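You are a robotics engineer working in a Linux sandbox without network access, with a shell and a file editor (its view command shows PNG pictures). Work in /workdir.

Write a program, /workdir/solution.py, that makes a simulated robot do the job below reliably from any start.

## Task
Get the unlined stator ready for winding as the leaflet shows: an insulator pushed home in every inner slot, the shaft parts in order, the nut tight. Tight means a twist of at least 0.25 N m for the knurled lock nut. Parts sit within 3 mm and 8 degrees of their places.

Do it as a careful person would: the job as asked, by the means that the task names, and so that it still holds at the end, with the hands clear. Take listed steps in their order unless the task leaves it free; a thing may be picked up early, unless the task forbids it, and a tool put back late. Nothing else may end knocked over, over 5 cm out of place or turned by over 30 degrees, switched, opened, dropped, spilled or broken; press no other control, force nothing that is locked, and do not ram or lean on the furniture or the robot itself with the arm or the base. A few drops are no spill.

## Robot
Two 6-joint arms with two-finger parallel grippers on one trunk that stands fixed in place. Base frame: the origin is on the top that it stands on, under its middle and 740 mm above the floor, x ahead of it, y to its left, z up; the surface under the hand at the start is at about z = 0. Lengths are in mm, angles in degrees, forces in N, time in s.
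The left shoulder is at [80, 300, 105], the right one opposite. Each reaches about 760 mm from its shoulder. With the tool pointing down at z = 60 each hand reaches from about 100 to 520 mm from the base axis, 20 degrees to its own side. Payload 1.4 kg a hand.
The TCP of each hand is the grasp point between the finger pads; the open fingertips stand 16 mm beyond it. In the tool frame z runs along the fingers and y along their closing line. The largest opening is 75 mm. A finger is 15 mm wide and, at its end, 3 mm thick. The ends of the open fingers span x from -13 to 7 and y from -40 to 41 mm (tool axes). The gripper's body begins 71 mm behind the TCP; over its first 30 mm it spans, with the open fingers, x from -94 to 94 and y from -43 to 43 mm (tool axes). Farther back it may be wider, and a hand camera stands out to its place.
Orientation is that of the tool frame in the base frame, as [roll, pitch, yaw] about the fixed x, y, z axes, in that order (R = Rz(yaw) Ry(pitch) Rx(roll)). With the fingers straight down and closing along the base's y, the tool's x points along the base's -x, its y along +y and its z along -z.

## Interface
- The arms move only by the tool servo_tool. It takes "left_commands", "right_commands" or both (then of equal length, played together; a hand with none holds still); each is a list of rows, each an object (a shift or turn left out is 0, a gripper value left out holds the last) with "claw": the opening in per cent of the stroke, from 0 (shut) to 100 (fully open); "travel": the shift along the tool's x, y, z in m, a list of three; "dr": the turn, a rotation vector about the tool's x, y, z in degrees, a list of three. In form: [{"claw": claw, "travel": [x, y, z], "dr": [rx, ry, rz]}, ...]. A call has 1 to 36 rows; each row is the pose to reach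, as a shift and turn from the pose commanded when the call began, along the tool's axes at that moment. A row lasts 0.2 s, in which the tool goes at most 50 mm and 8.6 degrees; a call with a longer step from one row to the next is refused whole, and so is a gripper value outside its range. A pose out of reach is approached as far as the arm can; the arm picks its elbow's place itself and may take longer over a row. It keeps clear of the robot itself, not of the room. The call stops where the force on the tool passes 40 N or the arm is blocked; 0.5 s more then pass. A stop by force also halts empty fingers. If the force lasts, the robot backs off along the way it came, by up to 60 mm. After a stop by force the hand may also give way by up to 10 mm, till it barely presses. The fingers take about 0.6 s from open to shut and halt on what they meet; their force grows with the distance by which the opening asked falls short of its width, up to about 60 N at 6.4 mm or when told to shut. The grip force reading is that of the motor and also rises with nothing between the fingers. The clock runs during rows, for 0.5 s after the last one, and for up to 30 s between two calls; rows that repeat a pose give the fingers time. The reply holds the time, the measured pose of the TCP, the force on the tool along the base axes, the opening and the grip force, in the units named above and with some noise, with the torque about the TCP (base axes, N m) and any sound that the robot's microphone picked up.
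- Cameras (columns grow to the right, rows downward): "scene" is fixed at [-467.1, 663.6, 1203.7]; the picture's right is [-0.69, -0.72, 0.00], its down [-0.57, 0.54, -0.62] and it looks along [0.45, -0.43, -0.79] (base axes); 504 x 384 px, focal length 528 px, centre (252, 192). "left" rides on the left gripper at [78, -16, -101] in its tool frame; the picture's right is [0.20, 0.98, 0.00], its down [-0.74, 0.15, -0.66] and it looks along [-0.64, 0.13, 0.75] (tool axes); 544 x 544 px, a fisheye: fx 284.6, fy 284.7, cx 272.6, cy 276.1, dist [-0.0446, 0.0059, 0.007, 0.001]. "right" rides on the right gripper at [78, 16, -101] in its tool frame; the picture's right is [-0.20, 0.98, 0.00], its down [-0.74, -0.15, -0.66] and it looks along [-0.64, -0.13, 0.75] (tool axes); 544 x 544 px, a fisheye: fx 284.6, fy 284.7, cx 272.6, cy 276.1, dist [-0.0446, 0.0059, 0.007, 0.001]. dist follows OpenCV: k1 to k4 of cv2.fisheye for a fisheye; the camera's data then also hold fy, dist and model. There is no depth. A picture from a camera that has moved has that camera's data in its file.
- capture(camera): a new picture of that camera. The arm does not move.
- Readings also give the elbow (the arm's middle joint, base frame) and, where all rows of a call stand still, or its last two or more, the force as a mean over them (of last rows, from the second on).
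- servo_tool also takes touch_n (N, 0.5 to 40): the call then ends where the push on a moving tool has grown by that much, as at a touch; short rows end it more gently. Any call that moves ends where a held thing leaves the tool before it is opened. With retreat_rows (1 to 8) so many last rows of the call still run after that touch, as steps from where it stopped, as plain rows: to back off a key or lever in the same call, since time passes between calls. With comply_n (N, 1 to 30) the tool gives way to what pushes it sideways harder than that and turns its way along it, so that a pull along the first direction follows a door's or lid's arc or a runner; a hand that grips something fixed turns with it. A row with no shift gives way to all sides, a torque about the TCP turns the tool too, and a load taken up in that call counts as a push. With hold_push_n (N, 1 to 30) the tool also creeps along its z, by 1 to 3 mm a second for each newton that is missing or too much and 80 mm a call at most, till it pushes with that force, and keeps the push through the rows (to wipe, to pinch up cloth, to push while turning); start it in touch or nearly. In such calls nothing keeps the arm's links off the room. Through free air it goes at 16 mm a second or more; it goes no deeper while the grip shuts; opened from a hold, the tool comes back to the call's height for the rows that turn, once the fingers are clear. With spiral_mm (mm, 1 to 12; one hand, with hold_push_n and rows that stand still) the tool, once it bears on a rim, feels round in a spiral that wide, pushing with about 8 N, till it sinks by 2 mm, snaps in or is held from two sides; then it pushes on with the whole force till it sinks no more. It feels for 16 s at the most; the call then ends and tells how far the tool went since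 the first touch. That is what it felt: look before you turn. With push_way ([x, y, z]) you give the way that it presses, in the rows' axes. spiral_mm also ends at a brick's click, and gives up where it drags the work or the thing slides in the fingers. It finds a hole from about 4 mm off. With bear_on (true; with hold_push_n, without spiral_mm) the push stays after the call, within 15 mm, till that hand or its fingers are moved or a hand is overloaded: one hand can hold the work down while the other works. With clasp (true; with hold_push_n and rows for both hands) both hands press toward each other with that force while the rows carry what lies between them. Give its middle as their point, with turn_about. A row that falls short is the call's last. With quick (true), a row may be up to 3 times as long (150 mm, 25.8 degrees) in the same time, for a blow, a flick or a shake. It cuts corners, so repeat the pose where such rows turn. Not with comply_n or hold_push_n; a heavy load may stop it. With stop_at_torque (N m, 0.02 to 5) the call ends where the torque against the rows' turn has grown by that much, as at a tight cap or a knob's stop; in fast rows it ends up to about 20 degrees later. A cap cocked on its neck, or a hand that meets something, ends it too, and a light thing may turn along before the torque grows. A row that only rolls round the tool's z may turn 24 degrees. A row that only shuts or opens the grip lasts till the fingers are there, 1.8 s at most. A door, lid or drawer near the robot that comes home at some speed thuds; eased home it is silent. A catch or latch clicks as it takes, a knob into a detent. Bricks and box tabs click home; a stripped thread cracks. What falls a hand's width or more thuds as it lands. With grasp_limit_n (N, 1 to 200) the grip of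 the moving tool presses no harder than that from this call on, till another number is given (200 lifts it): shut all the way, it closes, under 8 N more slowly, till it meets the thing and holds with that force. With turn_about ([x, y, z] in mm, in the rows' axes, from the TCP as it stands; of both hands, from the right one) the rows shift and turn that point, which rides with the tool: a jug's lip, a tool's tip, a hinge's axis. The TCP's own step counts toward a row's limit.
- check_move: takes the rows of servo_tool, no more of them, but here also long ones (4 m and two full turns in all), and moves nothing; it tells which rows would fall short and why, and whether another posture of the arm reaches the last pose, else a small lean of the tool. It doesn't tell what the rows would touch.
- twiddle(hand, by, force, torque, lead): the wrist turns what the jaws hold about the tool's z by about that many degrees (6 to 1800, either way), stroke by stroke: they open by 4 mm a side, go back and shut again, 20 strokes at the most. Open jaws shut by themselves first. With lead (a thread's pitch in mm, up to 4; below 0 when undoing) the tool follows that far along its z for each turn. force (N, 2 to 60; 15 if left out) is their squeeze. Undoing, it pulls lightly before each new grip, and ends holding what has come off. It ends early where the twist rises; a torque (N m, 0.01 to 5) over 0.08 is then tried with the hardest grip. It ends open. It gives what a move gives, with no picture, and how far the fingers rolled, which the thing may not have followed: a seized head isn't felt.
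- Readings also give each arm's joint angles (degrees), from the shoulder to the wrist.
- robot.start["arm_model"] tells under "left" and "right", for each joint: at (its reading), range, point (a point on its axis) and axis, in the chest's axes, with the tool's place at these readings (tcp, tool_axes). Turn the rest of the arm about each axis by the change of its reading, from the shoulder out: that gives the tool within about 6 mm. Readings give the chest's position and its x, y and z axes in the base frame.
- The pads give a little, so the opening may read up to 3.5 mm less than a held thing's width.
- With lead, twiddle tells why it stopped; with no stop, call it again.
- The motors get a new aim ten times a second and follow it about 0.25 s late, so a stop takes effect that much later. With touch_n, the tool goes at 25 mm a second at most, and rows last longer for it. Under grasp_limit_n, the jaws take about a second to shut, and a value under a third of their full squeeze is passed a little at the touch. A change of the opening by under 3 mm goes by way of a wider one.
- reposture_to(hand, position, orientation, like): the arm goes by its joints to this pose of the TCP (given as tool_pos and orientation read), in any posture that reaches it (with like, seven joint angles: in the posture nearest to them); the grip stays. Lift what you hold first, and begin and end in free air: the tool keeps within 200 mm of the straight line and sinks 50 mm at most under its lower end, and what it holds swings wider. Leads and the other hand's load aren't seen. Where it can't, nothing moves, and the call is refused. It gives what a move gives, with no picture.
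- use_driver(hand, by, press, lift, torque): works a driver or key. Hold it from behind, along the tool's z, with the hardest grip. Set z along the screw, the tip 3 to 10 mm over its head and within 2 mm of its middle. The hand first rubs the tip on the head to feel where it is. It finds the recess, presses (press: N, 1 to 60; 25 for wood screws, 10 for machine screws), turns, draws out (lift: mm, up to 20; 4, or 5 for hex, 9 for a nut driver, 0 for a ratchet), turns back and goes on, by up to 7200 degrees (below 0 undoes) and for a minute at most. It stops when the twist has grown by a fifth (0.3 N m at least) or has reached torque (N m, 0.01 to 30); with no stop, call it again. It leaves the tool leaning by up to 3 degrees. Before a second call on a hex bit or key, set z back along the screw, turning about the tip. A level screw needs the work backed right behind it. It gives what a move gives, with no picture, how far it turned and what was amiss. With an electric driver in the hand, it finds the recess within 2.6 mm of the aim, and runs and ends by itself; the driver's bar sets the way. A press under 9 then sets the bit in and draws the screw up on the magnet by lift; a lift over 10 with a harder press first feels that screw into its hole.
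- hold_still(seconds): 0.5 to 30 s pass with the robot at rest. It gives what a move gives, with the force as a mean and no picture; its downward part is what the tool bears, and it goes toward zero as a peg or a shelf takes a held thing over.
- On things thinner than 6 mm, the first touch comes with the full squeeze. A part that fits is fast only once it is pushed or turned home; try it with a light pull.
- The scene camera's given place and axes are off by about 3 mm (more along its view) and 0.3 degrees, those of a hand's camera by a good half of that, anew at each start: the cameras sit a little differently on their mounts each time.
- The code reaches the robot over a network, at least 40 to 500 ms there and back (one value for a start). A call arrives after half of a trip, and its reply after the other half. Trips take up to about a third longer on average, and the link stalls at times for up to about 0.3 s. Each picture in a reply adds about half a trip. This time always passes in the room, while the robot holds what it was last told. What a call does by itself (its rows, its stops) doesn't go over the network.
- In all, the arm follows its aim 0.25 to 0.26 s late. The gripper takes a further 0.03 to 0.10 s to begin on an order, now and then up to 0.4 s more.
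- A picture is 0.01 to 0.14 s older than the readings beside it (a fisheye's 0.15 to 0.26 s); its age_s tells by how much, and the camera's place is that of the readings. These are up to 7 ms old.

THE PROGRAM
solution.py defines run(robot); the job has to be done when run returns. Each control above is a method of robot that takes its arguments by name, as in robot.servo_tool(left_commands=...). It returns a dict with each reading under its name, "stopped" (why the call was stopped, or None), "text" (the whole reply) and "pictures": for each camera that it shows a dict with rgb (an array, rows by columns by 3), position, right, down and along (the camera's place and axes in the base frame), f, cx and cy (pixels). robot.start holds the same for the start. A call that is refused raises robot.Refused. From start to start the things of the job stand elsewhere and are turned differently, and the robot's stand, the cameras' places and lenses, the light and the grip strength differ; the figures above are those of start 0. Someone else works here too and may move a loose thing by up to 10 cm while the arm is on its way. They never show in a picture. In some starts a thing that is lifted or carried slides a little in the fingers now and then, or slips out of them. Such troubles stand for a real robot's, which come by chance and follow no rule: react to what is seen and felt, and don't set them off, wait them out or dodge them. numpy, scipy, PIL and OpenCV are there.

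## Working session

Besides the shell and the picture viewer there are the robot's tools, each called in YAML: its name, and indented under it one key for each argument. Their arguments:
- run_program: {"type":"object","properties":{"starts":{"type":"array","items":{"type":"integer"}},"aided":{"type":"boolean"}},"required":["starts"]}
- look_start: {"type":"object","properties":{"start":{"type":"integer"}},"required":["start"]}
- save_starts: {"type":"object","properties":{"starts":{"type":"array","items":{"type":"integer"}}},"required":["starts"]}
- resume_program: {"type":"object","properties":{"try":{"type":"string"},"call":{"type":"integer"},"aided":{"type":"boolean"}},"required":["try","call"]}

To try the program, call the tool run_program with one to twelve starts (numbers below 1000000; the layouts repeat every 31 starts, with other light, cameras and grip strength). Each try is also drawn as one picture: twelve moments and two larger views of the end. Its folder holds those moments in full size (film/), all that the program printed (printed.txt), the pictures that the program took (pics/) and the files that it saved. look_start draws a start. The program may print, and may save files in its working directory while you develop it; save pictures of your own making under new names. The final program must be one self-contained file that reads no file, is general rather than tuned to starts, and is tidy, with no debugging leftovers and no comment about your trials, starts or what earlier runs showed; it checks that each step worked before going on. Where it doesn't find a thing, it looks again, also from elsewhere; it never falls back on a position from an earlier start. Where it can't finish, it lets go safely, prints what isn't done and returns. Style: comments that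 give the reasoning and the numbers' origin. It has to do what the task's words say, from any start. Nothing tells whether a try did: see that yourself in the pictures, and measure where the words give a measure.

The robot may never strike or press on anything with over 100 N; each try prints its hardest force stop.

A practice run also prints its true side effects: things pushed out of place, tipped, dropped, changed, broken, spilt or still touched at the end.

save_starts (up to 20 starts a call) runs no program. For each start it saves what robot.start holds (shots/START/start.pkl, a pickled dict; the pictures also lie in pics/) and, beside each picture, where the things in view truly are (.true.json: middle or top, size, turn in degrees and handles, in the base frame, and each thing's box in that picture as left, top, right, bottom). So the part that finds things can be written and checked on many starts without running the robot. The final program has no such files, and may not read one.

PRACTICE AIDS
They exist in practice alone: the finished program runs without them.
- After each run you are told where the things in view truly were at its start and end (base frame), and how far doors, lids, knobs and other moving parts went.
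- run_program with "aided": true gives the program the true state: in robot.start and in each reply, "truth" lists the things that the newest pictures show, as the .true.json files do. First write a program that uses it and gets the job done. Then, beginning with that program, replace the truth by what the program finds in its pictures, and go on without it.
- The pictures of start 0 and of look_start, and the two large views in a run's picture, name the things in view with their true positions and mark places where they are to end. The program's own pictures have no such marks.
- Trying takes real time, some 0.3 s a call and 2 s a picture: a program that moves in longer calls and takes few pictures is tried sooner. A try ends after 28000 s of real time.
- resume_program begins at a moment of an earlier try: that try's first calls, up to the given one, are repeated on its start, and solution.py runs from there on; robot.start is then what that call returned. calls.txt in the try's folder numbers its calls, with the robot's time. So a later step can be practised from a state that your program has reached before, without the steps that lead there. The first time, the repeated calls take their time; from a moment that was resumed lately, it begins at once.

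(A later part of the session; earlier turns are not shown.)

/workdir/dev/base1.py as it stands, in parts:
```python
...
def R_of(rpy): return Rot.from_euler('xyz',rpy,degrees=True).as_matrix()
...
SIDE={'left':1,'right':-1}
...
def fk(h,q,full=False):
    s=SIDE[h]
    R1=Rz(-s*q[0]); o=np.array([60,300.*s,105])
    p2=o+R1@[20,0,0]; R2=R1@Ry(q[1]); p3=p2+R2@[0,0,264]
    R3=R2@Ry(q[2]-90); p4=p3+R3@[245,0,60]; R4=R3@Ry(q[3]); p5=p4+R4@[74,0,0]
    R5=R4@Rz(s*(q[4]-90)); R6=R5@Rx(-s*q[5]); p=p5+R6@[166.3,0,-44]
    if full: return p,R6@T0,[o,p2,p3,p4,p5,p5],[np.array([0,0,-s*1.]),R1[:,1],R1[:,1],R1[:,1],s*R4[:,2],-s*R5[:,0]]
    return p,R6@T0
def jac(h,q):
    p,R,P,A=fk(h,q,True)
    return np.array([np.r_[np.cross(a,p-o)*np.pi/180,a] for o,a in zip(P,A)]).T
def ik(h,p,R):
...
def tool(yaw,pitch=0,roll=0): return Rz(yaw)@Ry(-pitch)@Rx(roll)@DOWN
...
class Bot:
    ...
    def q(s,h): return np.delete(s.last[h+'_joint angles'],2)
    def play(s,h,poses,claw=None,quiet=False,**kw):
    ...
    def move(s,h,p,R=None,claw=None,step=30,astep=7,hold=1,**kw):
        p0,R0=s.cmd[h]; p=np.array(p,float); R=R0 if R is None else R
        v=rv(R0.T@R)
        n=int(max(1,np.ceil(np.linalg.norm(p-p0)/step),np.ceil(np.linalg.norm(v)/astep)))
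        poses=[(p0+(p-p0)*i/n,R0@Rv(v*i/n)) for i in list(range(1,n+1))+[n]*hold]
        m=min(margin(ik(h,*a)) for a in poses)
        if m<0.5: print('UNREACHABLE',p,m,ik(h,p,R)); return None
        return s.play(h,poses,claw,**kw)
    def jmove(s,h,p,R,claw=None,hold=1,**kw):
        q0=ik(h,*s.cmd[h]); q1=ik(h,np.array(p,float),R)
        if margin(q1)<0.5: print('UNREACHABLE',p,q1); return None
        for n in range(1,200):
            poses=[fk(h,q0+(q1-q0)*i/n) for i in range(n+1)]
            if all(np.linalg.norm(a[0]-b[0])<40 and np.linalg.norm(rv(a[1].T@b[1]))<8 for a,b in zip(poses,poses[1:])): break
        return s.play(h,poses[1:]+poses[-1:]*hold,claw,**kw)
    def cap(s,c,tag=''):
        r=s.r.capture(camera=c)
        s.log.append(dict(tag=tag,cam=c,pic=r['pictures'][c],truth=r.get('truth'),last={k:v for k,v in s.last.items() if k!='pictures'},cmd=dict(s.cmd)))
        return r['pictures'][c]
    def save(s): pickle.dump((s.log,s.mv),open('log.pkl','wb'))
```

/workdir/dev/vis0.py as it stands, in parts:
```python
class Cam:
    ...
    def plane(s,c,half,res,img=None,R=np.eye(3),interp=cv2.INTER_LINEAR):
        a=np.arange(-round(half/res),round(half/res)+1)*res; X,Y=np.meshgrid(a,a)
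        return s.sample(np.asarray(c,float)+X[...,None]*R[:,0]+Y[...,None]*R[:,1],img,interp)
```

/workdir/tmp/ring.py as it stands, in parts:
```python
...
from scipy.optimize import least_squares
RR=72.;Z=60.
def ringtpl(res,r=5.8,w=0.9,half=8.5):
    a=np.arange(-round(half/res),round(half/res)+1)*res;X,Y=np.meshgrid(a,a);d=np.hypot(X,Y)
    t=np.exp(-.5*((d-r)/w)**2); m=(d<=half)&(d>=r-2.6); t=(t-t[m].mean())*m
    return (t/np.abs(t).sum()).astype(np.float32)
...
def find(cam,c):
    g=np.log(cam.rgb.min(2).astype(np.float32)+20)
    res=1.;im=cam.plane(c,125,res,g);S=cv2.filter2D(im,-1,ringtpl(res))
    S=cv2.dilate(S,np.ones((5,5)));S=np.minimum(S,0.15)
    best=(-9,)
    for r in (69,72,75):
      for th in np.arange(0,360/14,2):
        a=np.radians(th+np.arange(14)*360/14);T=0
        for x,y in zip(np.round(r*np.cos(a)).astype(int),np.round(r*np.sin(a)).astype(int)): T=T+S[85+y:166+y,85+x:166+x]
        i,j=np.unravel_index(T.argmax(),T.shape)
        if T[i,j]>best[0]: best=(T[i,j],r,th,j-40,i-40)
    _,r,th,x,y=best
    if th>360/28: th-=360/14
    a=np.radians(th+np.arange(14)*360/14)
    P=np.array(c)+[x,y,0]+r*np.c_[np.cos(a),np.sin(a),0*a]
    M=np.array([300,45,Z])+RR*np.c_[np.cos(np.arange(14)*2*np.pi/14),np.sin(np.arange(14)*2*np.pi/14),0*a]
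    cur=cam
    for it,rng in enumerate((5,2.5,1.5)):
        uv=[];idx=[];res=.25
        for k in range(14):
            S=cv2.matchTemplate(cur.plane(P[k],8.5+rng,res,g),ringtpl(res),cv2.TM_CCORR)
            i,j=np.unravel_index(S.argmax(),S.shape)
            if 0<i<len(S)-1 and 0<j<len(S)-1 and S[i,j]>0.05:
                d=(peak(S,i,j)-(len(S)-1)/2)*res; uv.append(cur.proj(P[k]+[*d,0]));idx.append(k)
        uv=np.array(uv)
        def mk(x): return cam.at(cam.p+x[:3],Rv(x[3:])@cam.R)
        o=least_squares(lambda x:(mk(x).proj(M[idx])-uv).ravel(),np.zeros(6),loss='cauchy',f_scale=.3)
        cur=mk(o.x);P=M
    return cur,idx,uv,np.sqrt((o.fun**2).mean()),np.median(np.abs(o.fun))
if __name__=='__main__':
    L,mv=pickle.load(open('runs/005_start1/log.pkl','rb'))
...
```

View /workdir/tmp/a.png

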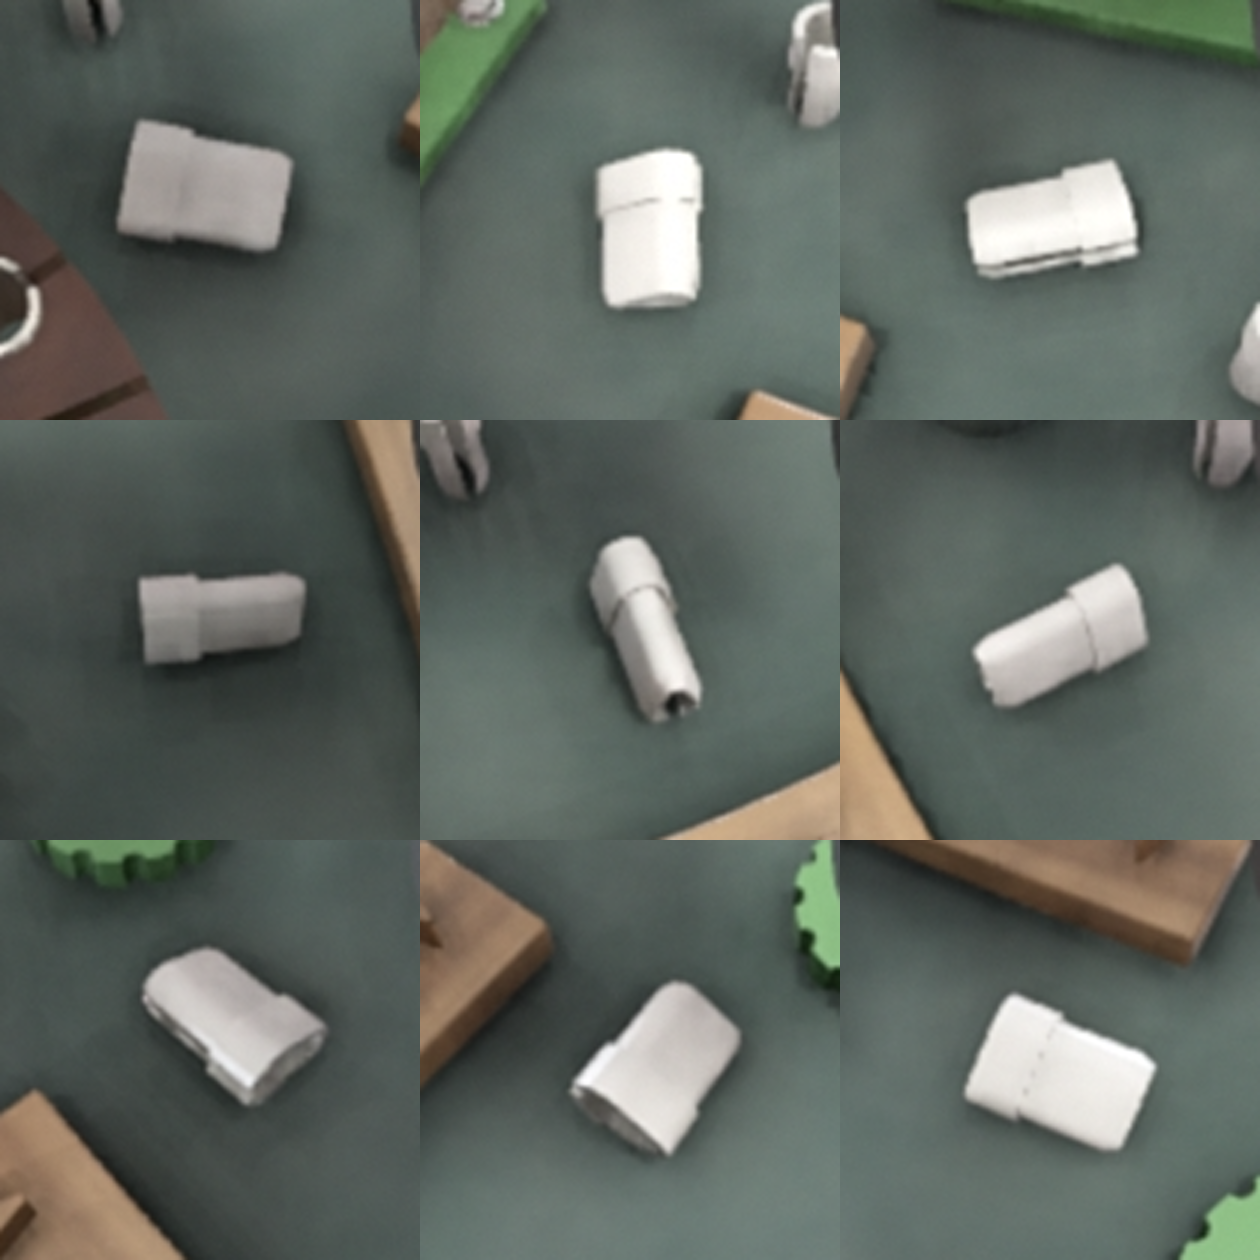

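View /workdir/tmp/b.png

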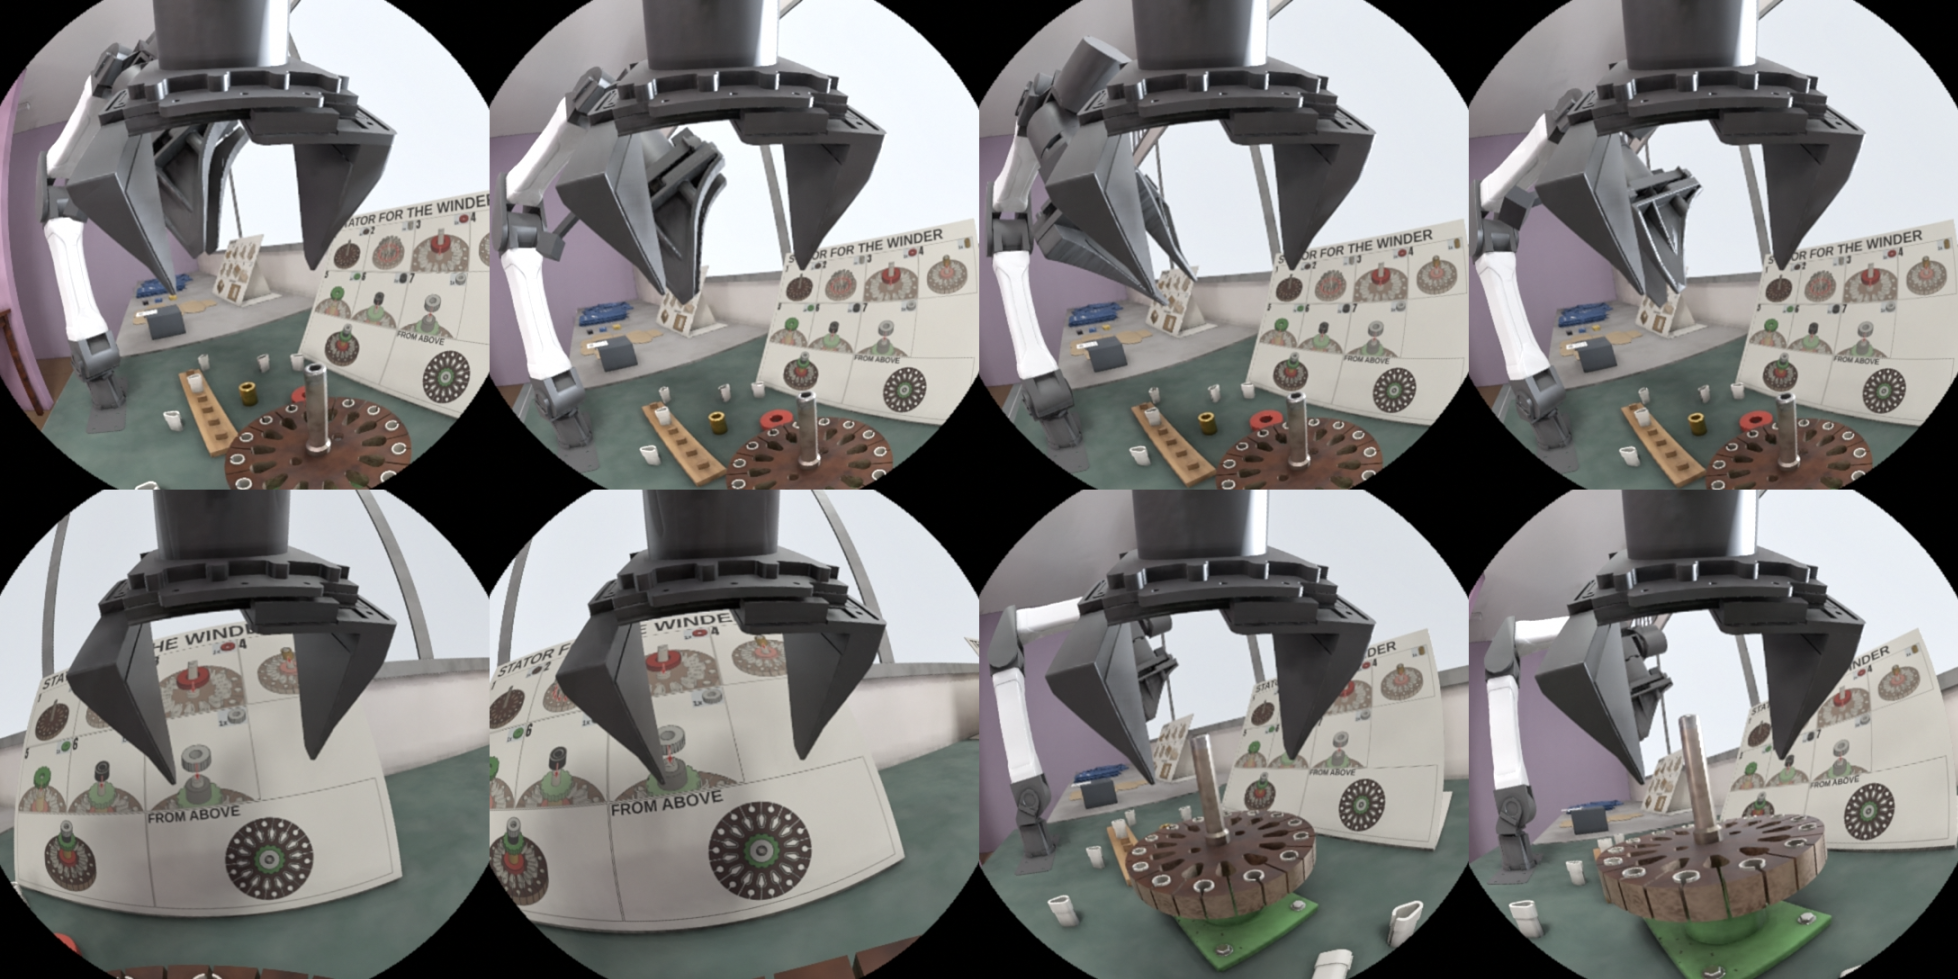

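```bash
cd /workdir; cat > tmp/leaf.py <<'E'
exec(open('dev/base1.py').read())
L,mv=pickle.load(open('runs/006_start5/log.pkl','rb'))
I=[e['pic']['rgb'][::-1,::-1,::-1] for e in L]
a=[I[14][335:465,235:365],I[10][130:350,50:270],I[11][140:360,30:250],I[16][240:460,140:360],I[12][150:370,30:250],I[9][100:320,100:320]]
a=[cv2.convertScaleAbs(cv2.resize(x,(600,600),interpolation=cv2.INTER_CUBIC),alpha=1.4) for x in a]
cv2.imwrite('tmp/a.png',np.vstack([np.hstack(a[:3]),np.hstack(a[3:])]))
E
python3 tmp/leaf.py
```

```text
(no output)
```

View /workdir/tmp/a.png

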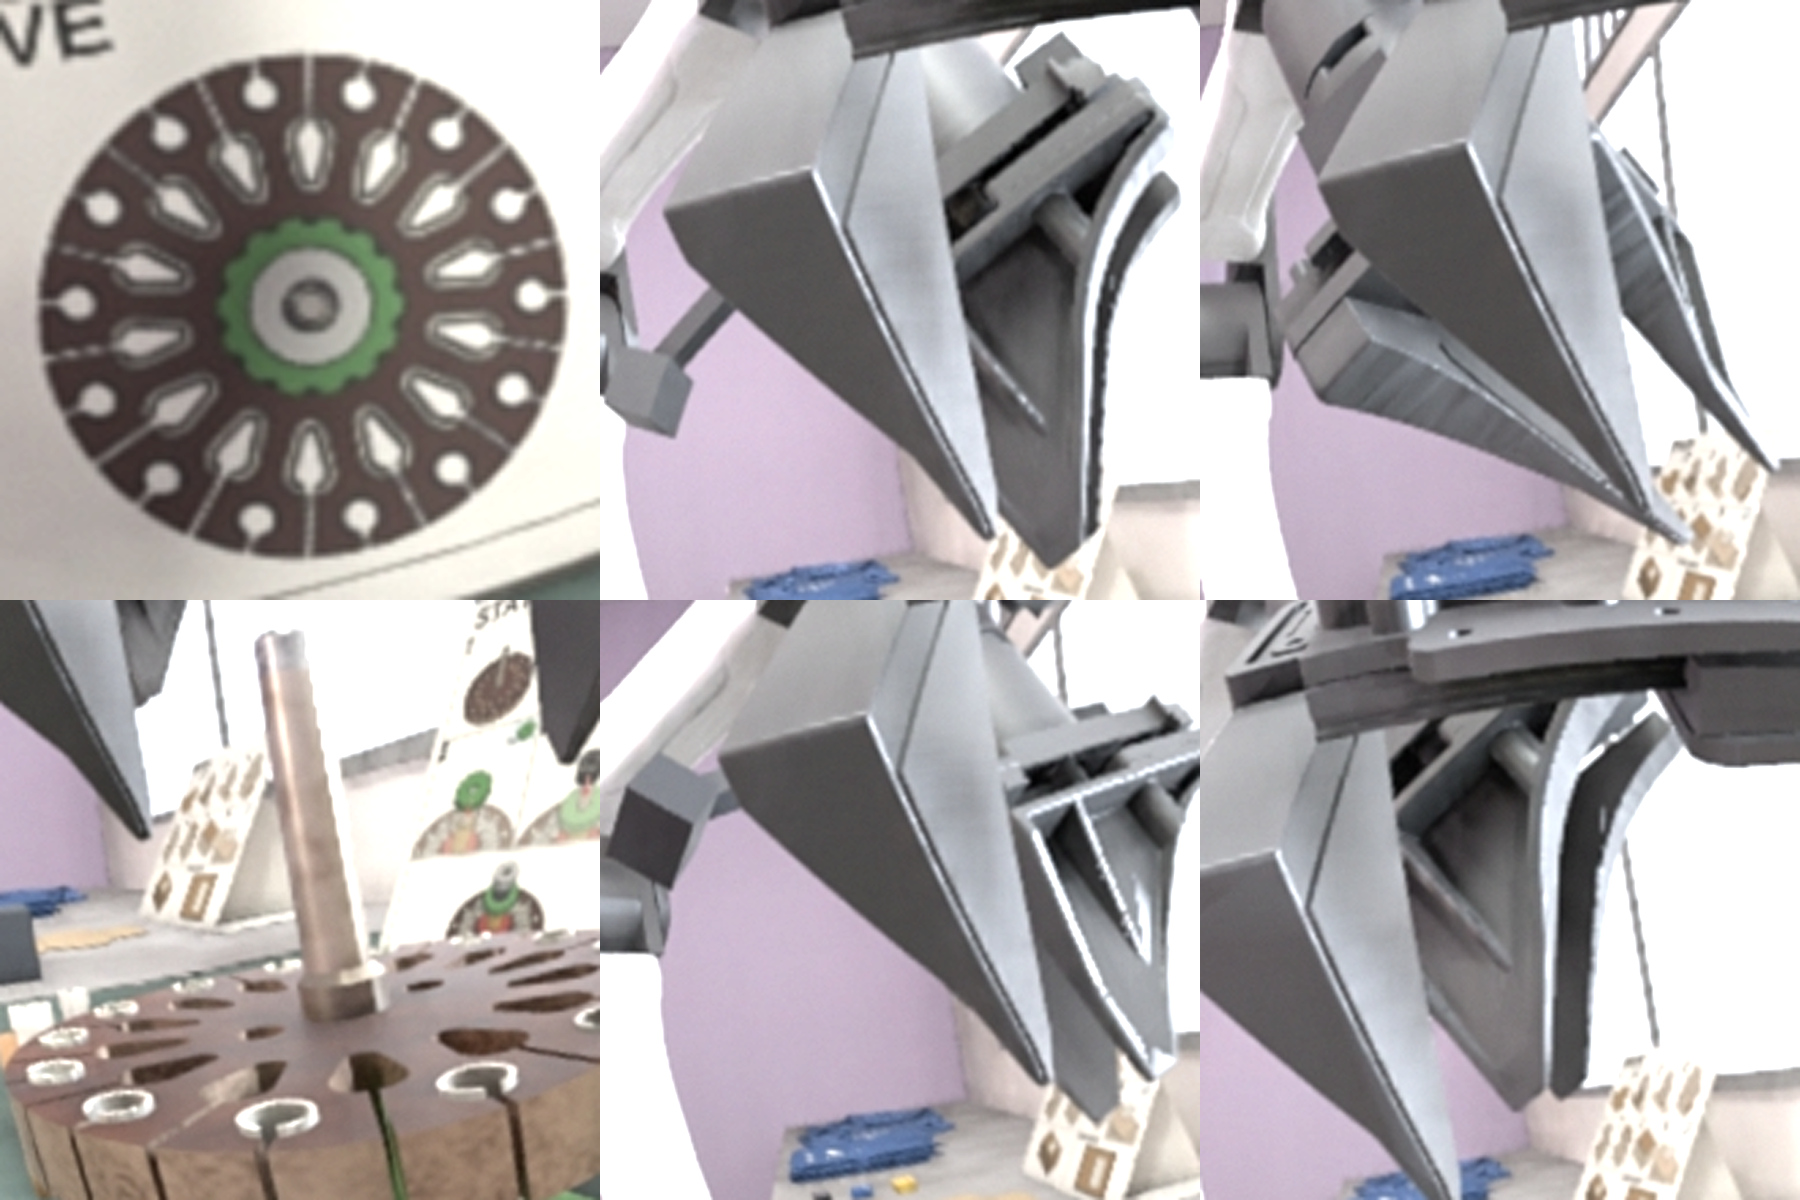

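```bash
cd /workdir; cat > tmp/t.py <<'E'
exec(open('dev/base1.py').read());exec(open('dev/vis0.py').read())
def mount(h):
    s=SIDE[h];M=np.array([[0.2030*s,-0.7385,-0.6430],[0.9792,0.1535*s,0.1328*s],[0,-0.6566,0.7543]]);u,_,v=np.linalg.svd(M)
    return np.array([78,-16*s,-101.]),u@v
L,mv=pickle.load(open('runs/006_start5/log.pkl','rb'))
L2,mv=pickle.load(open('runs/005_start1/log.pkl','rb'))
out=[]
for e,h,y in [(L[14],'right',-37.5),(L[14],'right',37.5),(L2[6],'left',37.5),(L2[6],'left',-37.5)]:
    c=Cam(e['pic'],*mount(h))
    im=c.plane([-20,y,-25],55,.25,R=np.array([[1,0,0],[0,0,1],[0,1,0]]).T,interp=cv2.INTER_CUBIC)[:,:,::-1].copy()
    im=cv2.convertScaleAbs(im,alpha=1.6)
    for x in range(-70,40,10): cv2.line(im,((x+75)*4,0),((x+75)*4,441),(0,200,255) if x else (0,0,255),1)
    for z in range(-70,40,10): cv2.line(im,(0,(z+80)*4),(441,(z+80)*4),(0,200,255) if z else (0,0,255),1)
    out.append(im)
cv2.imwrite('tmp/a.png',np.hstack(out))
E
python3 tmp/t.py
```

```text
(no output)
```

View /workdir/tmp/a.png

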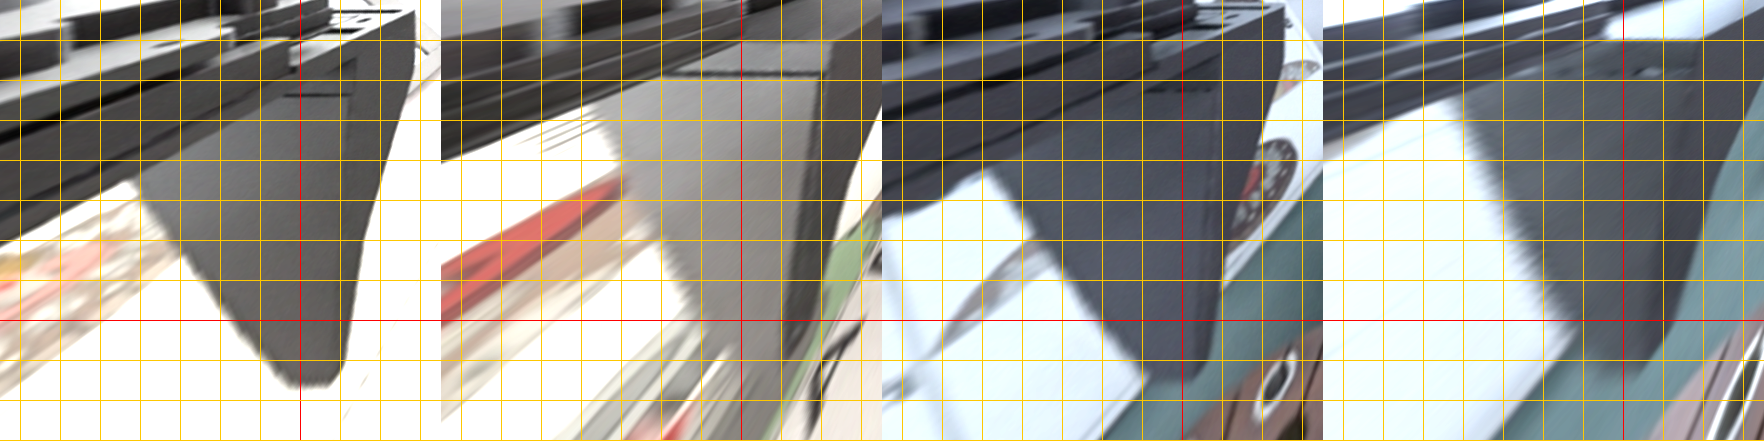

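```bash
cd /workdir; cat > tmp/t.py <<'E'
exec(open('dev/base1.py').read())
for run in ('005_start1','006_start5'):
  L,mv=pickle.load(open(f'runs/{run}/log.pkl','rb'))
  prev={}
  for h,cmd,r in mv:
    qc=ik(h,*cmd);q=ik(h,np.array(r[h+'_tool_pos']),R_of(r[h+'_orientation']))
    J=jac(h,q);J[:3]*=180/np.pi/1000
    tau=J.T@np.r_[r[h+'_ft_force'],r[h+'_wrist_torque']]
    if h in prev and h=='right': print(h[0],'q',q.round(0),'dir',np.sign((qc-prev[h]).round(0)).astype(int),'c-q',qc-q,'tau',tau)
    prev[h]=qc
E
python3 tmp/t.py | cut -c1-200 | awk 'NR<16 || (NR>24 && NR<50)'
```

```text
r q [ 69.  -7. 102.  58. 103. -54.] dir [ 1 -1  1 -1  1 -1] c-q [ 0.   -0.75  0.6  -0.58  0.33 -0.37] tau [ 0.33 -0.33 -1.26 -0.84 -0.1  -0.09]
r q [36. 17. 80. 59. 74. 79.] dir [-1  1 -1  1 -1  1] c-q [-0.25  0.86 -0.87  0.23 -0.59  0.5 ] tau [ 0.67  0.52  1.6   1.19 -0.   -0.25]
r q [59. 18. 64. 77. 98. 74.] dir [ 1  0 -1  1  1 -1] c-q [ 0.1   0.22 -0.82  0.85  0.36 -0.22] tau [-0.18  1.39  2.34  1.59  0.12 -0.3 ]
r q [51. 24. 56. 80. 95. 38.] dir [-1  1 -1  1 -1 -1] c-q [-0.23  0.29 -0.02  0.09 -0.56 -0.46] tau [ 0.07  2.16  3.6   2.67  0.15 -0.22]
r q [ 61.  26.  55.  84.  90. -91.] dir [ 1  1 -1  1 -1 -1] c-q [ 0.24  0.47 -0.08  0.22 -0.37 -0.29] tau [ 0.14 -0.42 -1.35 -1.26  0.1  -0.17]
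r q [50. 26. 64. 65. 73. 38.] dir [-1  0  1 -1 -1  1] c-q [-0.31  0.2   0.67 -0.69 -0.47  0.56] tau [-0.36 -1.18 -2.03 -1.38 -0.02  0.17]
r q [ 63.  22.  63.  76. 101. -77.] dir [ 1 -1 -1  1  1 -1] c-q [ 0.17 -0.55 -0.63  0.68  0.32 -0.58] tau [-0.01 -0.07 -1.18 -1.25  0.08 -0.17]
r q [48.  2. 88. 68. 84. 28.] dir [-1 -1  1 -1 -1  1] c-q [-0.14 -0.57  0.43 -0.52 -0.47  0.66] tau [-0.01 -0.16 -0.9  -0.68 -0.01  0.06]
r q [43. 28. 47. 81. 77. 40.] dir [-1  1 -1  1 -1  1] c-q [-0.32  0.46  0.16 -0.02 -0.57  0.35] tau [ 0.57  0.25  0.24  0.13 -0.09 -0.02]
r q [ 68.  12.  77.  76. 102. -45.] dir [ 1 -1  1 -1  1 -1] c-q [ 0.21 -0.8   0.55 -0.58  0.58 -0.32] tau [ 0.19 -0.28 -1.27 -1.    0.05 -0.14]
r q [39. 24. 60. 77. 81. 62.] dir [-1  1 -1  1 -1  1] c-q [-0.26  0.73 -0.64  0.1  -0.55  0.44] tau [ 0.46  0.8   1.96  1.63  0.12 -0.33]
r q [43. 10. 78. 84. 79. 82.] dir [ 1 -1  1  1 -1  1] c-q [ 0.32 -0.64  0.39  0.48 -0.35  0.42] tau [-0.63 -0.36 -1.34 -1.03  0.08  0.14]
r q [55. 26. 57. 84. 97. 43.] dir [ 1  1 -1 -1  1 -1] c-q [ 0.3   0.89 -0.95 -0.45  0.77 -0.36] tau [-0.22  0.97  1.91  1.55  0.09 -0.19]
r q [54. 11. 76. 69. 84. 66.] dir [-1 -1  1 -1 -1  1] c-q [-0.08 -0.66  0.27 -0.33 -0.44  0.6 ] tau [-0.21 -0.44 -1.5  -1.2   0.    0.18]
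r q [52. 21. 61. 84. 82. 46.] dir [-1  1 -1  1 -1 -1] c-q [-0.27  0.38 -0.12  0.08 -0.54 -0.25] tau [ 0.5   0.54  1.46  1.18  0.03 -0.14]
r q [38. 11. 94. 74. 90.  0.] dir [ 1  1 -1  1  0 -1] c-q [ 0.21  0.66 -0.76  0.7   0.2  -0.27] tau [-0.15  0.17  0.68  0.41  0.09  0.04]
r q [ 38.  12. 103.  65.  89.  -0.] dir [ 0  1  1 -1  0  0] c-q [ 0.38  2.23  2.67 -3.8   0.7   0.1 ] tau [-0.62 -3.93 -4.11 -0.39 -0.22  0.01]
r q [38. 12. 95. 74. 89. -0.] dir [ 0 -1 -1  1  0  0] c-q [ 0.3   0.24 -1.01  0.67  0.7   0.22] tau [ 0.03  0.59  1.13  0.47 -0.1   0.  ]
r q [ 46.   5. 101.  74.  90. -71.] dir [ 1 -1  1 -1  0 -1] c-q [ 0.26 -0.69  0.42 -0.19  0.48 -0.53] tau [ 0.12 -0.26 -1.49 -1.07  0.06 -0.2 ]
r q [ 46.   6. 112.  61.  91. -71.] dir [ 0  1  1 -1  0  0] c-q [ 0.11  1.32  1.64 -1.73 -0.74 -0.36] tau [ 0.01 -2.82 -3.01 -0.61  0.22 -0.08]
r q [ 46.   5. 103.  73.  91. -72.] dir [ 0 -1 -1  1  0  0] c-q [ 0.33 -0.53 -0.91  0.74 -0.82  0.13] tau [ 0.15  0.62  0.35 -0.34 -0.14 -0.  ]
r q [-20.  -4. 110.  74.  90.  69.] dir [-1 -1  1  1  0  1] c-q [-0.1  -0.41  0.41  0.49 -0.14  0.66] tau [ 0.04 -0.38 -0.94 -0.52 -0.09  0.04]
r q [-20.  -3. 122.  61.  90.  69.] dir [ 0  1  1 -1  0  0] c-q [-0.    0.5   0.5  -0.71 -0.21  0.65] tau [ 0.16 -0.28 -0.43 -0.04 -0.15 -0.01]
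r q [-20.  -4. 111.  74.  90.  69.] dir [ 0 -1 -1  1  0  0] c-q [-0.15 -0.54 -0.77  0.62 -0.15  0.61] tau [ 0.07  0.54  1.49  0.64  0.25 -0.16]
r q [-10.   2. 104.  74.  90.   0.] dir [ 1  1 -1  0  0 -1] c-q [ 0.27  0.6  -0.7   0.3  -0.1  -0.37] tau [-0.16 -0.08  0.73  0.73  0.1   0.01]
r q [-10.   4. 115.  61.  90.   0.] dir [ 0  1  1 -1  0  0] c-q [ 0.2   0.54  0.45 -0.49 -0.1  -0.34] tau [-0.17 -0.54 -0.72 -0.05  0.1  -0.02]
r q [-10.   3. 104.  74.  90.   0.] dir [ 0 -1 -1  1  0  0] c-q [ 0.12 -0.55 -0.74  0.68 -0.1  -0.43] tau [-0.07  0.32  0.55  0.06  0.05  0.02]
r q [ -0.  -4. 110.  74.  90. -70.] dir [ 1 -1  1  0  0 -1] c-q [ 0.17 -0.47  0.35  0.37  0.12 -0.27] tau [ 0.03 -0.41 -1.31 -0.79  0.12 -0.13]
r q [ -0.  -3. 122.  61.  90. -70.] dir [ 0  1  1 -1  0  0] c-q [ 0.17  0.66  0.49 -0.61  0.02 -0.18] tau [-0.12 -0.41 -0.31  0.2   0.12  0.05]
r q [  0.  -4. 111.  74.  90. -70.] dir [ 0 -1 -1  1  0  0] c-q [ 0.07 -0.23 -0.85  0.77  0.01 -0.18] tau [-0.48  0.6   1.32  0.51  0.12  0.1 ]
r q [-56. -25. 126.  79.  90.  64.] dir [-1 -1  1  1  0  1] c-q [-0.11 -0.45  0.56  0.56 -0.23  0.36] tau [-0.12 -0.23 -1.04 -0.62  0.01  0.1 ]
r q [-56. -24. 139.  65.  90.  64.] dir [ 0  1  1 -1  0  0] c-q [ 0.04  0.23  0.41 -0.51 -0.27  0.4 ] tau [-0.08 -0.13 -0.38 -0.02  0.06  0.01]
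r q [-56. -25. 127.  78.  90.  64.] dir [ 0 -1 -1  1  0  0] c-q [ 0.11 -0.32 -0.74  0.83 -0.22  0.17] tau [ 0.12  0.17  0.4  -0.03 -0.07  0.01]
r q [-41. -19. 123.  77.  90.   0.] dir [ 1  1 -1 -1  0 -1] c-q [ 0.28  0.42 -0.78 -0.64 -0.1  -0.06] tau [-0.25  0.23  1.31  0.88  0.26 -0.03]
r q [-40. -17. 133.  64.  90.  -0.] dir [ 0  1  1 -1  0  0] c-q [ 0.17  0.73  2.19 -2.72 -0.1   0.13] tau [-0.09  0.02  0.33  0.4   0.1  -0.01]
r q [-40. -18. 121.  77.  90.   0.] dir [ 0 -1 -1  1  0  0] c-q [-0.02 -0.47  0.89 -1.02  0.   -0.06] tau [-0.14  0.3   0.3  -0.43  0.17 -0.03]
r q [-25. -25. 124.  80.  90. -64.] dir [ 1 -1  1  1  0 -1] c-q [ 0.45 -0.43  2.28 -1.    0.15  0.  ] tau [-0.18 -0.24 -0.77 -0.42  0.33 -0.08]
r q [-25. -25. 138.  67.  90. -64.] dir [ 0  1  1 -1  0  0] c-q [ 0.41  0.85  1.98 -2.57  0.09  0.07] tau [-0.12 -0.16 -0.34  0.08  0.18  0.03]
r q [-25. -25. 125.  80.  90. -64.] dir [ 0 -1 -1  1  0  0] c-q [ 0.38 -0.3   0.96 -0.93  0.13  0.04] tau [ 0.03  0.15  0.48  0.06 -0.16  0.07]
r q [21. -3. 88. 76. 97. 20.] dir [ 1  1 -1 -1  1  1] c-q [-0.03 -0.07  1.48 -2.15  0.62  0.26] tau [ 0.01  0.51  1.36  0.91 -0.02 -0.06]
```

```bash
cd /workdir; cat > dev/exp4.py <<'E'
def run(robot):
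    b=Bot(robot)
    h='left'
    b.jmove(h,[270,130,170],tool(-45,10),claw=100,hold=2)
    b.move(h,[255,85,125],tool(-45,10),hold=2)
    q0=ik(h,*b.cmd[h]);t0=time.time()
    for j in range(6):
        for k,d in enumerate([1.5,1.4,1.0,0.5,0,-.3,-.6,-.7,-.8,-.9,-1,-1.1,-1.5,0,.2,.4,.6,.7,.8,.9,1.0,0]):
            q=q0.copy();q[j]+=d*(0.6 if j==0 else 1)
            b.play(h,[fk(h,q)]*2,quiet=True)
            if k in (0,5,8,12,14,17,20): b.cap(h,'j%d'%j)
    for j in range(4):
        q=q0+np.array([1,-1,1,-1,1,1])*(-1)**j*2
        b.play(h,[fk(h,q)],quiet=True)
        for i in range(3): b.play(h,[fk(h,q)],quiet=True)
    b.save()
E
cat dev/base1.py dev/exp4.py > solution.py
```

```text
(no output)
```

run_program:
  starts: [1]

```text
start 1: the program ran to its end; ended at 176 s after 192 calls; force stops 0; side effects: none; picture: runs/007_start1/film.png
truly, at the start (base frame, mm): slot insulator middle [299.0, 414.0, 16.0], turned 12.0 degrees; slot insulator middle [193.0, 328.0, 16.0], turned -4.0 degrees; slot insulator middle [154.0, 298.0, 16.0], turned 67.0 degrees; slot insulator middle [341.0, 271.0, 16.0], turned -98.0 degrees; slot insulator middle [312.0, 230.0, 16.0], turned -22.0 degrees; slot insulator middle [296.0, 165.0, 16.0], turned -138.0 degrees; slot insulator middle [145.0, -5.0, 16.0], turned -154.0 degrees; slot insulator middle [135.0, -105.0, 16.0], turned 4.0 degrees; slot insulator middle [212.0, -153.0, 28.0], turned -5.0 degrees; slot insulator middle [360.0, -143.0, 16.0], turned 79.0 degrees; slot insulator middle [207.0, -220.0, 28.0], turned -5.0 degrees; slot insulator middle [204.0, -254.0, 28.0], turned -5.0 degrees; slot insulator middle [299.0, -243.0, 16.0], turned -9.0 degrees; slot insulator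 middle [350.0, -343.0, 16.0], turned 96.0 degrees; red hub guard middle [290.0, -115.0, 6.0], turned -91.0 degrees; brass shaft spacer middle [394.0, 218.0, 17.0], turned 175.0 degrees
truly, at the end (base frame, mm): slot insulator middle [299.0, 414.0, 16.0], turned 12.0 degrees; slot insulator middle [193.0, 328.0, 16.0], turned -4.0 degrees; slot insulator middle [154.0, 298.0, 16.0], turned 67.0 degrees; slot insulator middle [341.0, 271.0, 16.0], turned -98.0 degrees; slot insulator middle [312.0, 230.0, 16.0], turned -22.0 degrees; slot insulator middle [296.0, 165.0, 16.0], turned -138.0 degrees; slot insulator middle [145.0, -5.0, 16.0], turned -154.0 degrees; slot insulator middle [135.0, -105.0, 16.0], turned 4.0 degrees; slot insulator middle [212.0, -153.0, 28.0], turned -5.0 degrees; slot insulator middle [360.0, -143.0, 16.0], turned 79.0 degrees; slot insulator middle [207.0, -220.0, 28.0], turned -5.0 degrees; slot insulator middle [204.0, -254.0, 28.0], turned -5.0 degrees; slot insulator middle [299.0, -243.0, 16.0], turned -9.0 degrees; slot insulator middle [350.0, -343.0, 16.0], turned 96.0 degrees; red hub guard middle [290.0, -115.0, 6.0], turned -91.0 degrees; brass shaft spacer middle [394.0, 218.0, 17.0], turned 175.0 degrees
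left cmd [270. 130. 170.] err [ 0.9  0.2 -2.5] rot [0.21 0.77 0.33] F [2.9, -3.0, 2.9] q [39.   1.5 92.5 76.8 88.7 -5.6] None t 2.5 
left cmd [255.  85. 125.] err [-1.2  0.1  4.4] rot [-0.7   0.28 -0.42] F [0.9, 0.3, 1.0] q [47.5  3.8 98.8 67.1 89.7  2.1] None t 4.1
```

```bash
ls /workdir/runs
```

```text
002_start1
004_start1
005_start1
006_start5
007_start1
```

```bash
cd /workdir; python3 -c "import matplotlib; print(matplotlib.__version__)"; pip list 2>/dev/null | head -30; cat > tmp/t.py <<'E'
exec(open('tmp/ring.py').read().replace("__name__=='__main__'","0").replace('RR=72.;Z=60.','RR=65.6;Z=80.').replace('(69,72,75)','(63,65.6,68)').replace('[300,45,Z]','[284,40,Z]').replace('r=5.8,w=0.9,half=8.5','r=5.3,w=0.85,half=8.5'))
def mount(h):
    s=SIDE[h];M=np.array([[0.2030*s,-0.7385,-0.6430],[0.9792,0.1535*s,0.1328*s],[0,-0.6566,0.7543]]);u,_,v=np.linalg.svd(M)
    return np.array([78,-16*s,-101.]),u@v
L,mv=pickle.load(open('runs/007_start1/log.pkl','rb'))
h='left';q0=ik(h,*mv[1][1]);mp,mR=mount(h)
def qm(r): return ik(h,np.array(r[h+'_tool_pos']),R_of(r[h+'_orientation']))
for j in range(6):
    m=mv[2+22*j:2+22*j+22]
    print('J',j+1,'cmd',np.array([ik(h,*c)[j]-q0[j] for _,c,r in m]))
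    print('   meas',np.array([qm(r)[j]-q0[j] for _,c,r in m]))
    print('   others drift',qm(m[-1][2])-qm(m[0][2]))
    a=[];bb=[]
    for e in L[7*j:7*j+7]:
        c=Cam(e['pic']);R=c.R@mR.T;a.append(ik(h,c.p-R@mp,R)-q0)
        c=find(c,[284,40,80])[0];R=c.R@mR.T;bb.append(ik(h,c.p-R@mp,R)-q0)
    a=np.array(a);bb=np.array(bb)
    print('   pic',a[:,j],'true',bb[:,j]-(bb-a)[:,j].mean())
for _,c,r in mv[-16:]: print(r['time'],ik(h,*c)-qm(r),r[h+'_tool_pos'],r[h+'_ft_force'])
E
python3 tmp/t.py
```

```text
J 1 cmd [ 0.9   0.84  0.6   0.3   0.   -0.18 -0.36 -0.42 -0.48 -0.54 -0.6  -0.66 -0.9   0.    0.12  0.24  0.36  0.42  0.48  0.54  0.6   0.  ]
   meas [ 0.58  0.6   0.54  0.4   0.26  0.08 -0.13 -0.13 -0.31 -0.34 -0.47 -0.47 -0.65 -0.23 -0.05 -0.03  0.16  0.17  0.17  0.26  0.27  0.06]
   others drift [-0.53  0.27  0.22 -0.18  0.04  0.27]
   pic [ 0.47 -0.03 -0.4  -0.76 -0.15  0.02  0.15] true [ 0.35  0.1  -0.22 -0.61 -0.29 -0.08  0.06]
J 2 cmd [ 1.5  1.4  1.   0.5 -0.  -0.3 -0.6 -0.7 -0.8 -0.9 -1.  -1.1 -1.5 -0.   0.2  0.4  0.6  0.7  0.8  0.9  1.  -0. ]
   meas [ 0.89  1.04  1.03  1.04  0.88  0.87  0.27 -0.06 -0.06 -0.06 -0.06 -0.27 -0.81 -0.72 -0.56 -0.07 -0.07 -0.09  0.08  0.08  0.08  0.07]
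   others drift [-0.01 -0.82  0.06 -0.12  0.24 -0.02]
   pic [ 0.89  0.72 -0.07 -0.89 -0.69 -0.18  0.07] true [ 1.03 -0.66  0.18 -0.64 -0.37  0.08  0.22]
J 3 cmd [ 1.5  1.4  1.   0.5  0.  -0.3 -0.6 -0.7 -0.8 -0.9 -1.  -1.1 -1.5  0.   0.2  0.4  0.6  0.7  0.8  0.9  1.   0. ]
   meas [ 1.27  1.27  1.26  1.26  0.9   0.26 -0.03 -0.07 -0.46 -0.5  -0.43 -0.86 -1.16 -0.88 -0.12  0.13  0.28  0.42  0.51  0.94  0.95  0.81]
   others drift [ 0.04 -0.11 -0.47 -0.11  0.22 -0.06]
   pic [ 1.4   0.37 -0.38 -1.04  0.04  0.49  1.08] true [ 0.92  0.47 -0.22 -0.83  0.07  0.44  1.1 ]
J 4 cmd [ 1.5  1.4  1.   0.5  0.  -0.3 -0.6 -0.7 -0.8 -0.9 -1.  -1.1 -1.5  0.   0.2  0.4  0.6  0.7  0.8  0.9  1.   0. ]
   meas [ 1.    1.    0.97  0.93  0.94  0.45 -0.08 -0.08 -0.08 -0.17 -0.17 -0.15 -0.95 -0.45 -0.3  -0.27 -0.17 -0.18 -0.18  0.66  0.69  0.41]
   others drift [ 0.13 -0.01 -0.4  -0.59  0.07  0.13]
   pic [ 1.04  0.44 -0.06 -0.98 -0.19 -0.12  0.67] true [ 1.07  0.46 -0.05 -0.95 -0.23 -0.23  0.74]
J 5 cmd [ 1.5  1.4  1.   0.5  0.  -0.3 -0.6 -0.7 -0.8 -0.9 -1.  -1.1 -1.5  0.   0.2  0.4  0.6  0.7  0.8  0.9  1.   0. ]
   meas [ 1.09  1.2   1.1   0.9   0.81  0.21  0.22  0.22  0.22 -0.3  -0.28 -0.28 -0.8  -0.3  -0.3   0.1   0.1   0.1   0.49  0.48  0.48  0.4 ]
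   others drift [ 0.05 -0.04 -0.03 -0.26 -0.69 -0.06]
   pic [ 1.21  0.18  0.21 -0.84 -0.28  0.09  0.53] true [ 0.92  0.35  0.32 -0.76 -0.34  0.1   0.49]
J 6 cmd [ 1.5  1.4  1.   0.5  0.  -0.3 -0.6 -0.7 -0.8 -0.9 -1.  -1.1 -1.5  0.   0.2  0.4  0.6  0.7  0.8  0.9  1.   0. ]
   meas [ 1.37  1.31  1.33  1.02  0.45  0.45 -0.19 -0.19 -0.19 -0.19 -0.25 -0.25 -0.91 -0.2  -0.2  -0.13  0.27  0.37  0.37  0.37  0.37  0.25]
   others drift [-0.04  0.01 -0.05  0.03 -0.09 -1.12]
   pic [ 1.13  0.22 -0.4  -1.04 -0.42  0.12  0.13] true [ 1.09  0.32 -0.37 -1.02 -0.45  0.09  0.09]
162.6 [ 0.18 -0.79  0.39 -0.58  0.76  0.52] [249.2, 81.4, 123.6] [2.8, -2.7, 2.2]
163.5 [-0.08 -0.48  0.17 -0.41  0.37  0.17] [248.7, 81.3, 124.1] [2.1, -1.7, 1.7]
164.4 [-0.08 -0.48  0.17 -0.41  0.37  0.17] [248.7, 81.3, 124.1] [2.8, -2.0, 2.0]
165.3 [-0.08 -0.42  0.11 -0.4   0.37  0.16] [248.5, 81.5, 124.1] [2.8, -1.8, 2.0]
166.2 [-0.44  0.5  -0.31  0.24 -0.58 -0.37] [258.8, 88.3, 125.4] [-4.8, 3.0, -2.8]
167.1 [-0.39  0.56 -0.38  0.34 -0.58 -0.32] [259.1, 88.4, 125.4] [-2.3, 1.4, -0.7]
168.0 [-0.39  0.56 -0.38  0.34 -0.58 -0.32] [259.1, 88.4, 125.4] [-2.1, 0.1, -0.7]
168.9 [-0.39  0.56 -0.38  0.34 -0.58 -0.32] [259.1, 88.4, 125.4] [-2.4, 1.8, -0.6]
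169.8 [-0.01 -0.96  0.63 -0.79  0.41  0.23] [249.2, 81.1, 123.9] [4.0, -2.8, 1.2]
170.7 [-0.05 -0.95  0.62 -0.79  0.4   0.19] [249.0, 81.0, 123.9] [2.8, -1.6, 2.3]
171.6 [-0.05 -0.95  0.62 -0.79  0.4   0.19] [249.0, 81.0, 123.9] [2.5, -1.4, 1.4]
172.5 [-0.04 -0.93  0.6  -0.79  0.41  0.2 ] [249.0, 81.1, 123.9] [2.0, -2.6, 1.7]
173.4 [-0.58  0.86 -0.72  0.5  -0.74 -0.71] [257.9, 88.5, 125.3] [-3.8, 4.9, -3.9]
174.3 [-0.46  0.85 -0.68  0.47 -0.74 -0.68] [258.4, 88.9, 125.4] [-2.9, 2.6, -1.5]
175.2 [-0.46  0.85 -0.68  0.47 -0.74 -0.68] [258.4, 88.9, 125.4] [-2.9, 2.7, -2.4]
176.1 [-0.46  0.85 -0.68  0.47 -0.74 -0.68] [258.4, 88.9, 125.4] [-3.0, 2.1, -1.7]Traceback (most recent call last):
  File "<string>", line 1, in <module>
    import matplotlib; print(matplotlib.__version__)
    ^^^^^^^^^^^^^^^^^
ModuleNotFoundError: No module named 'matplotlib'
```

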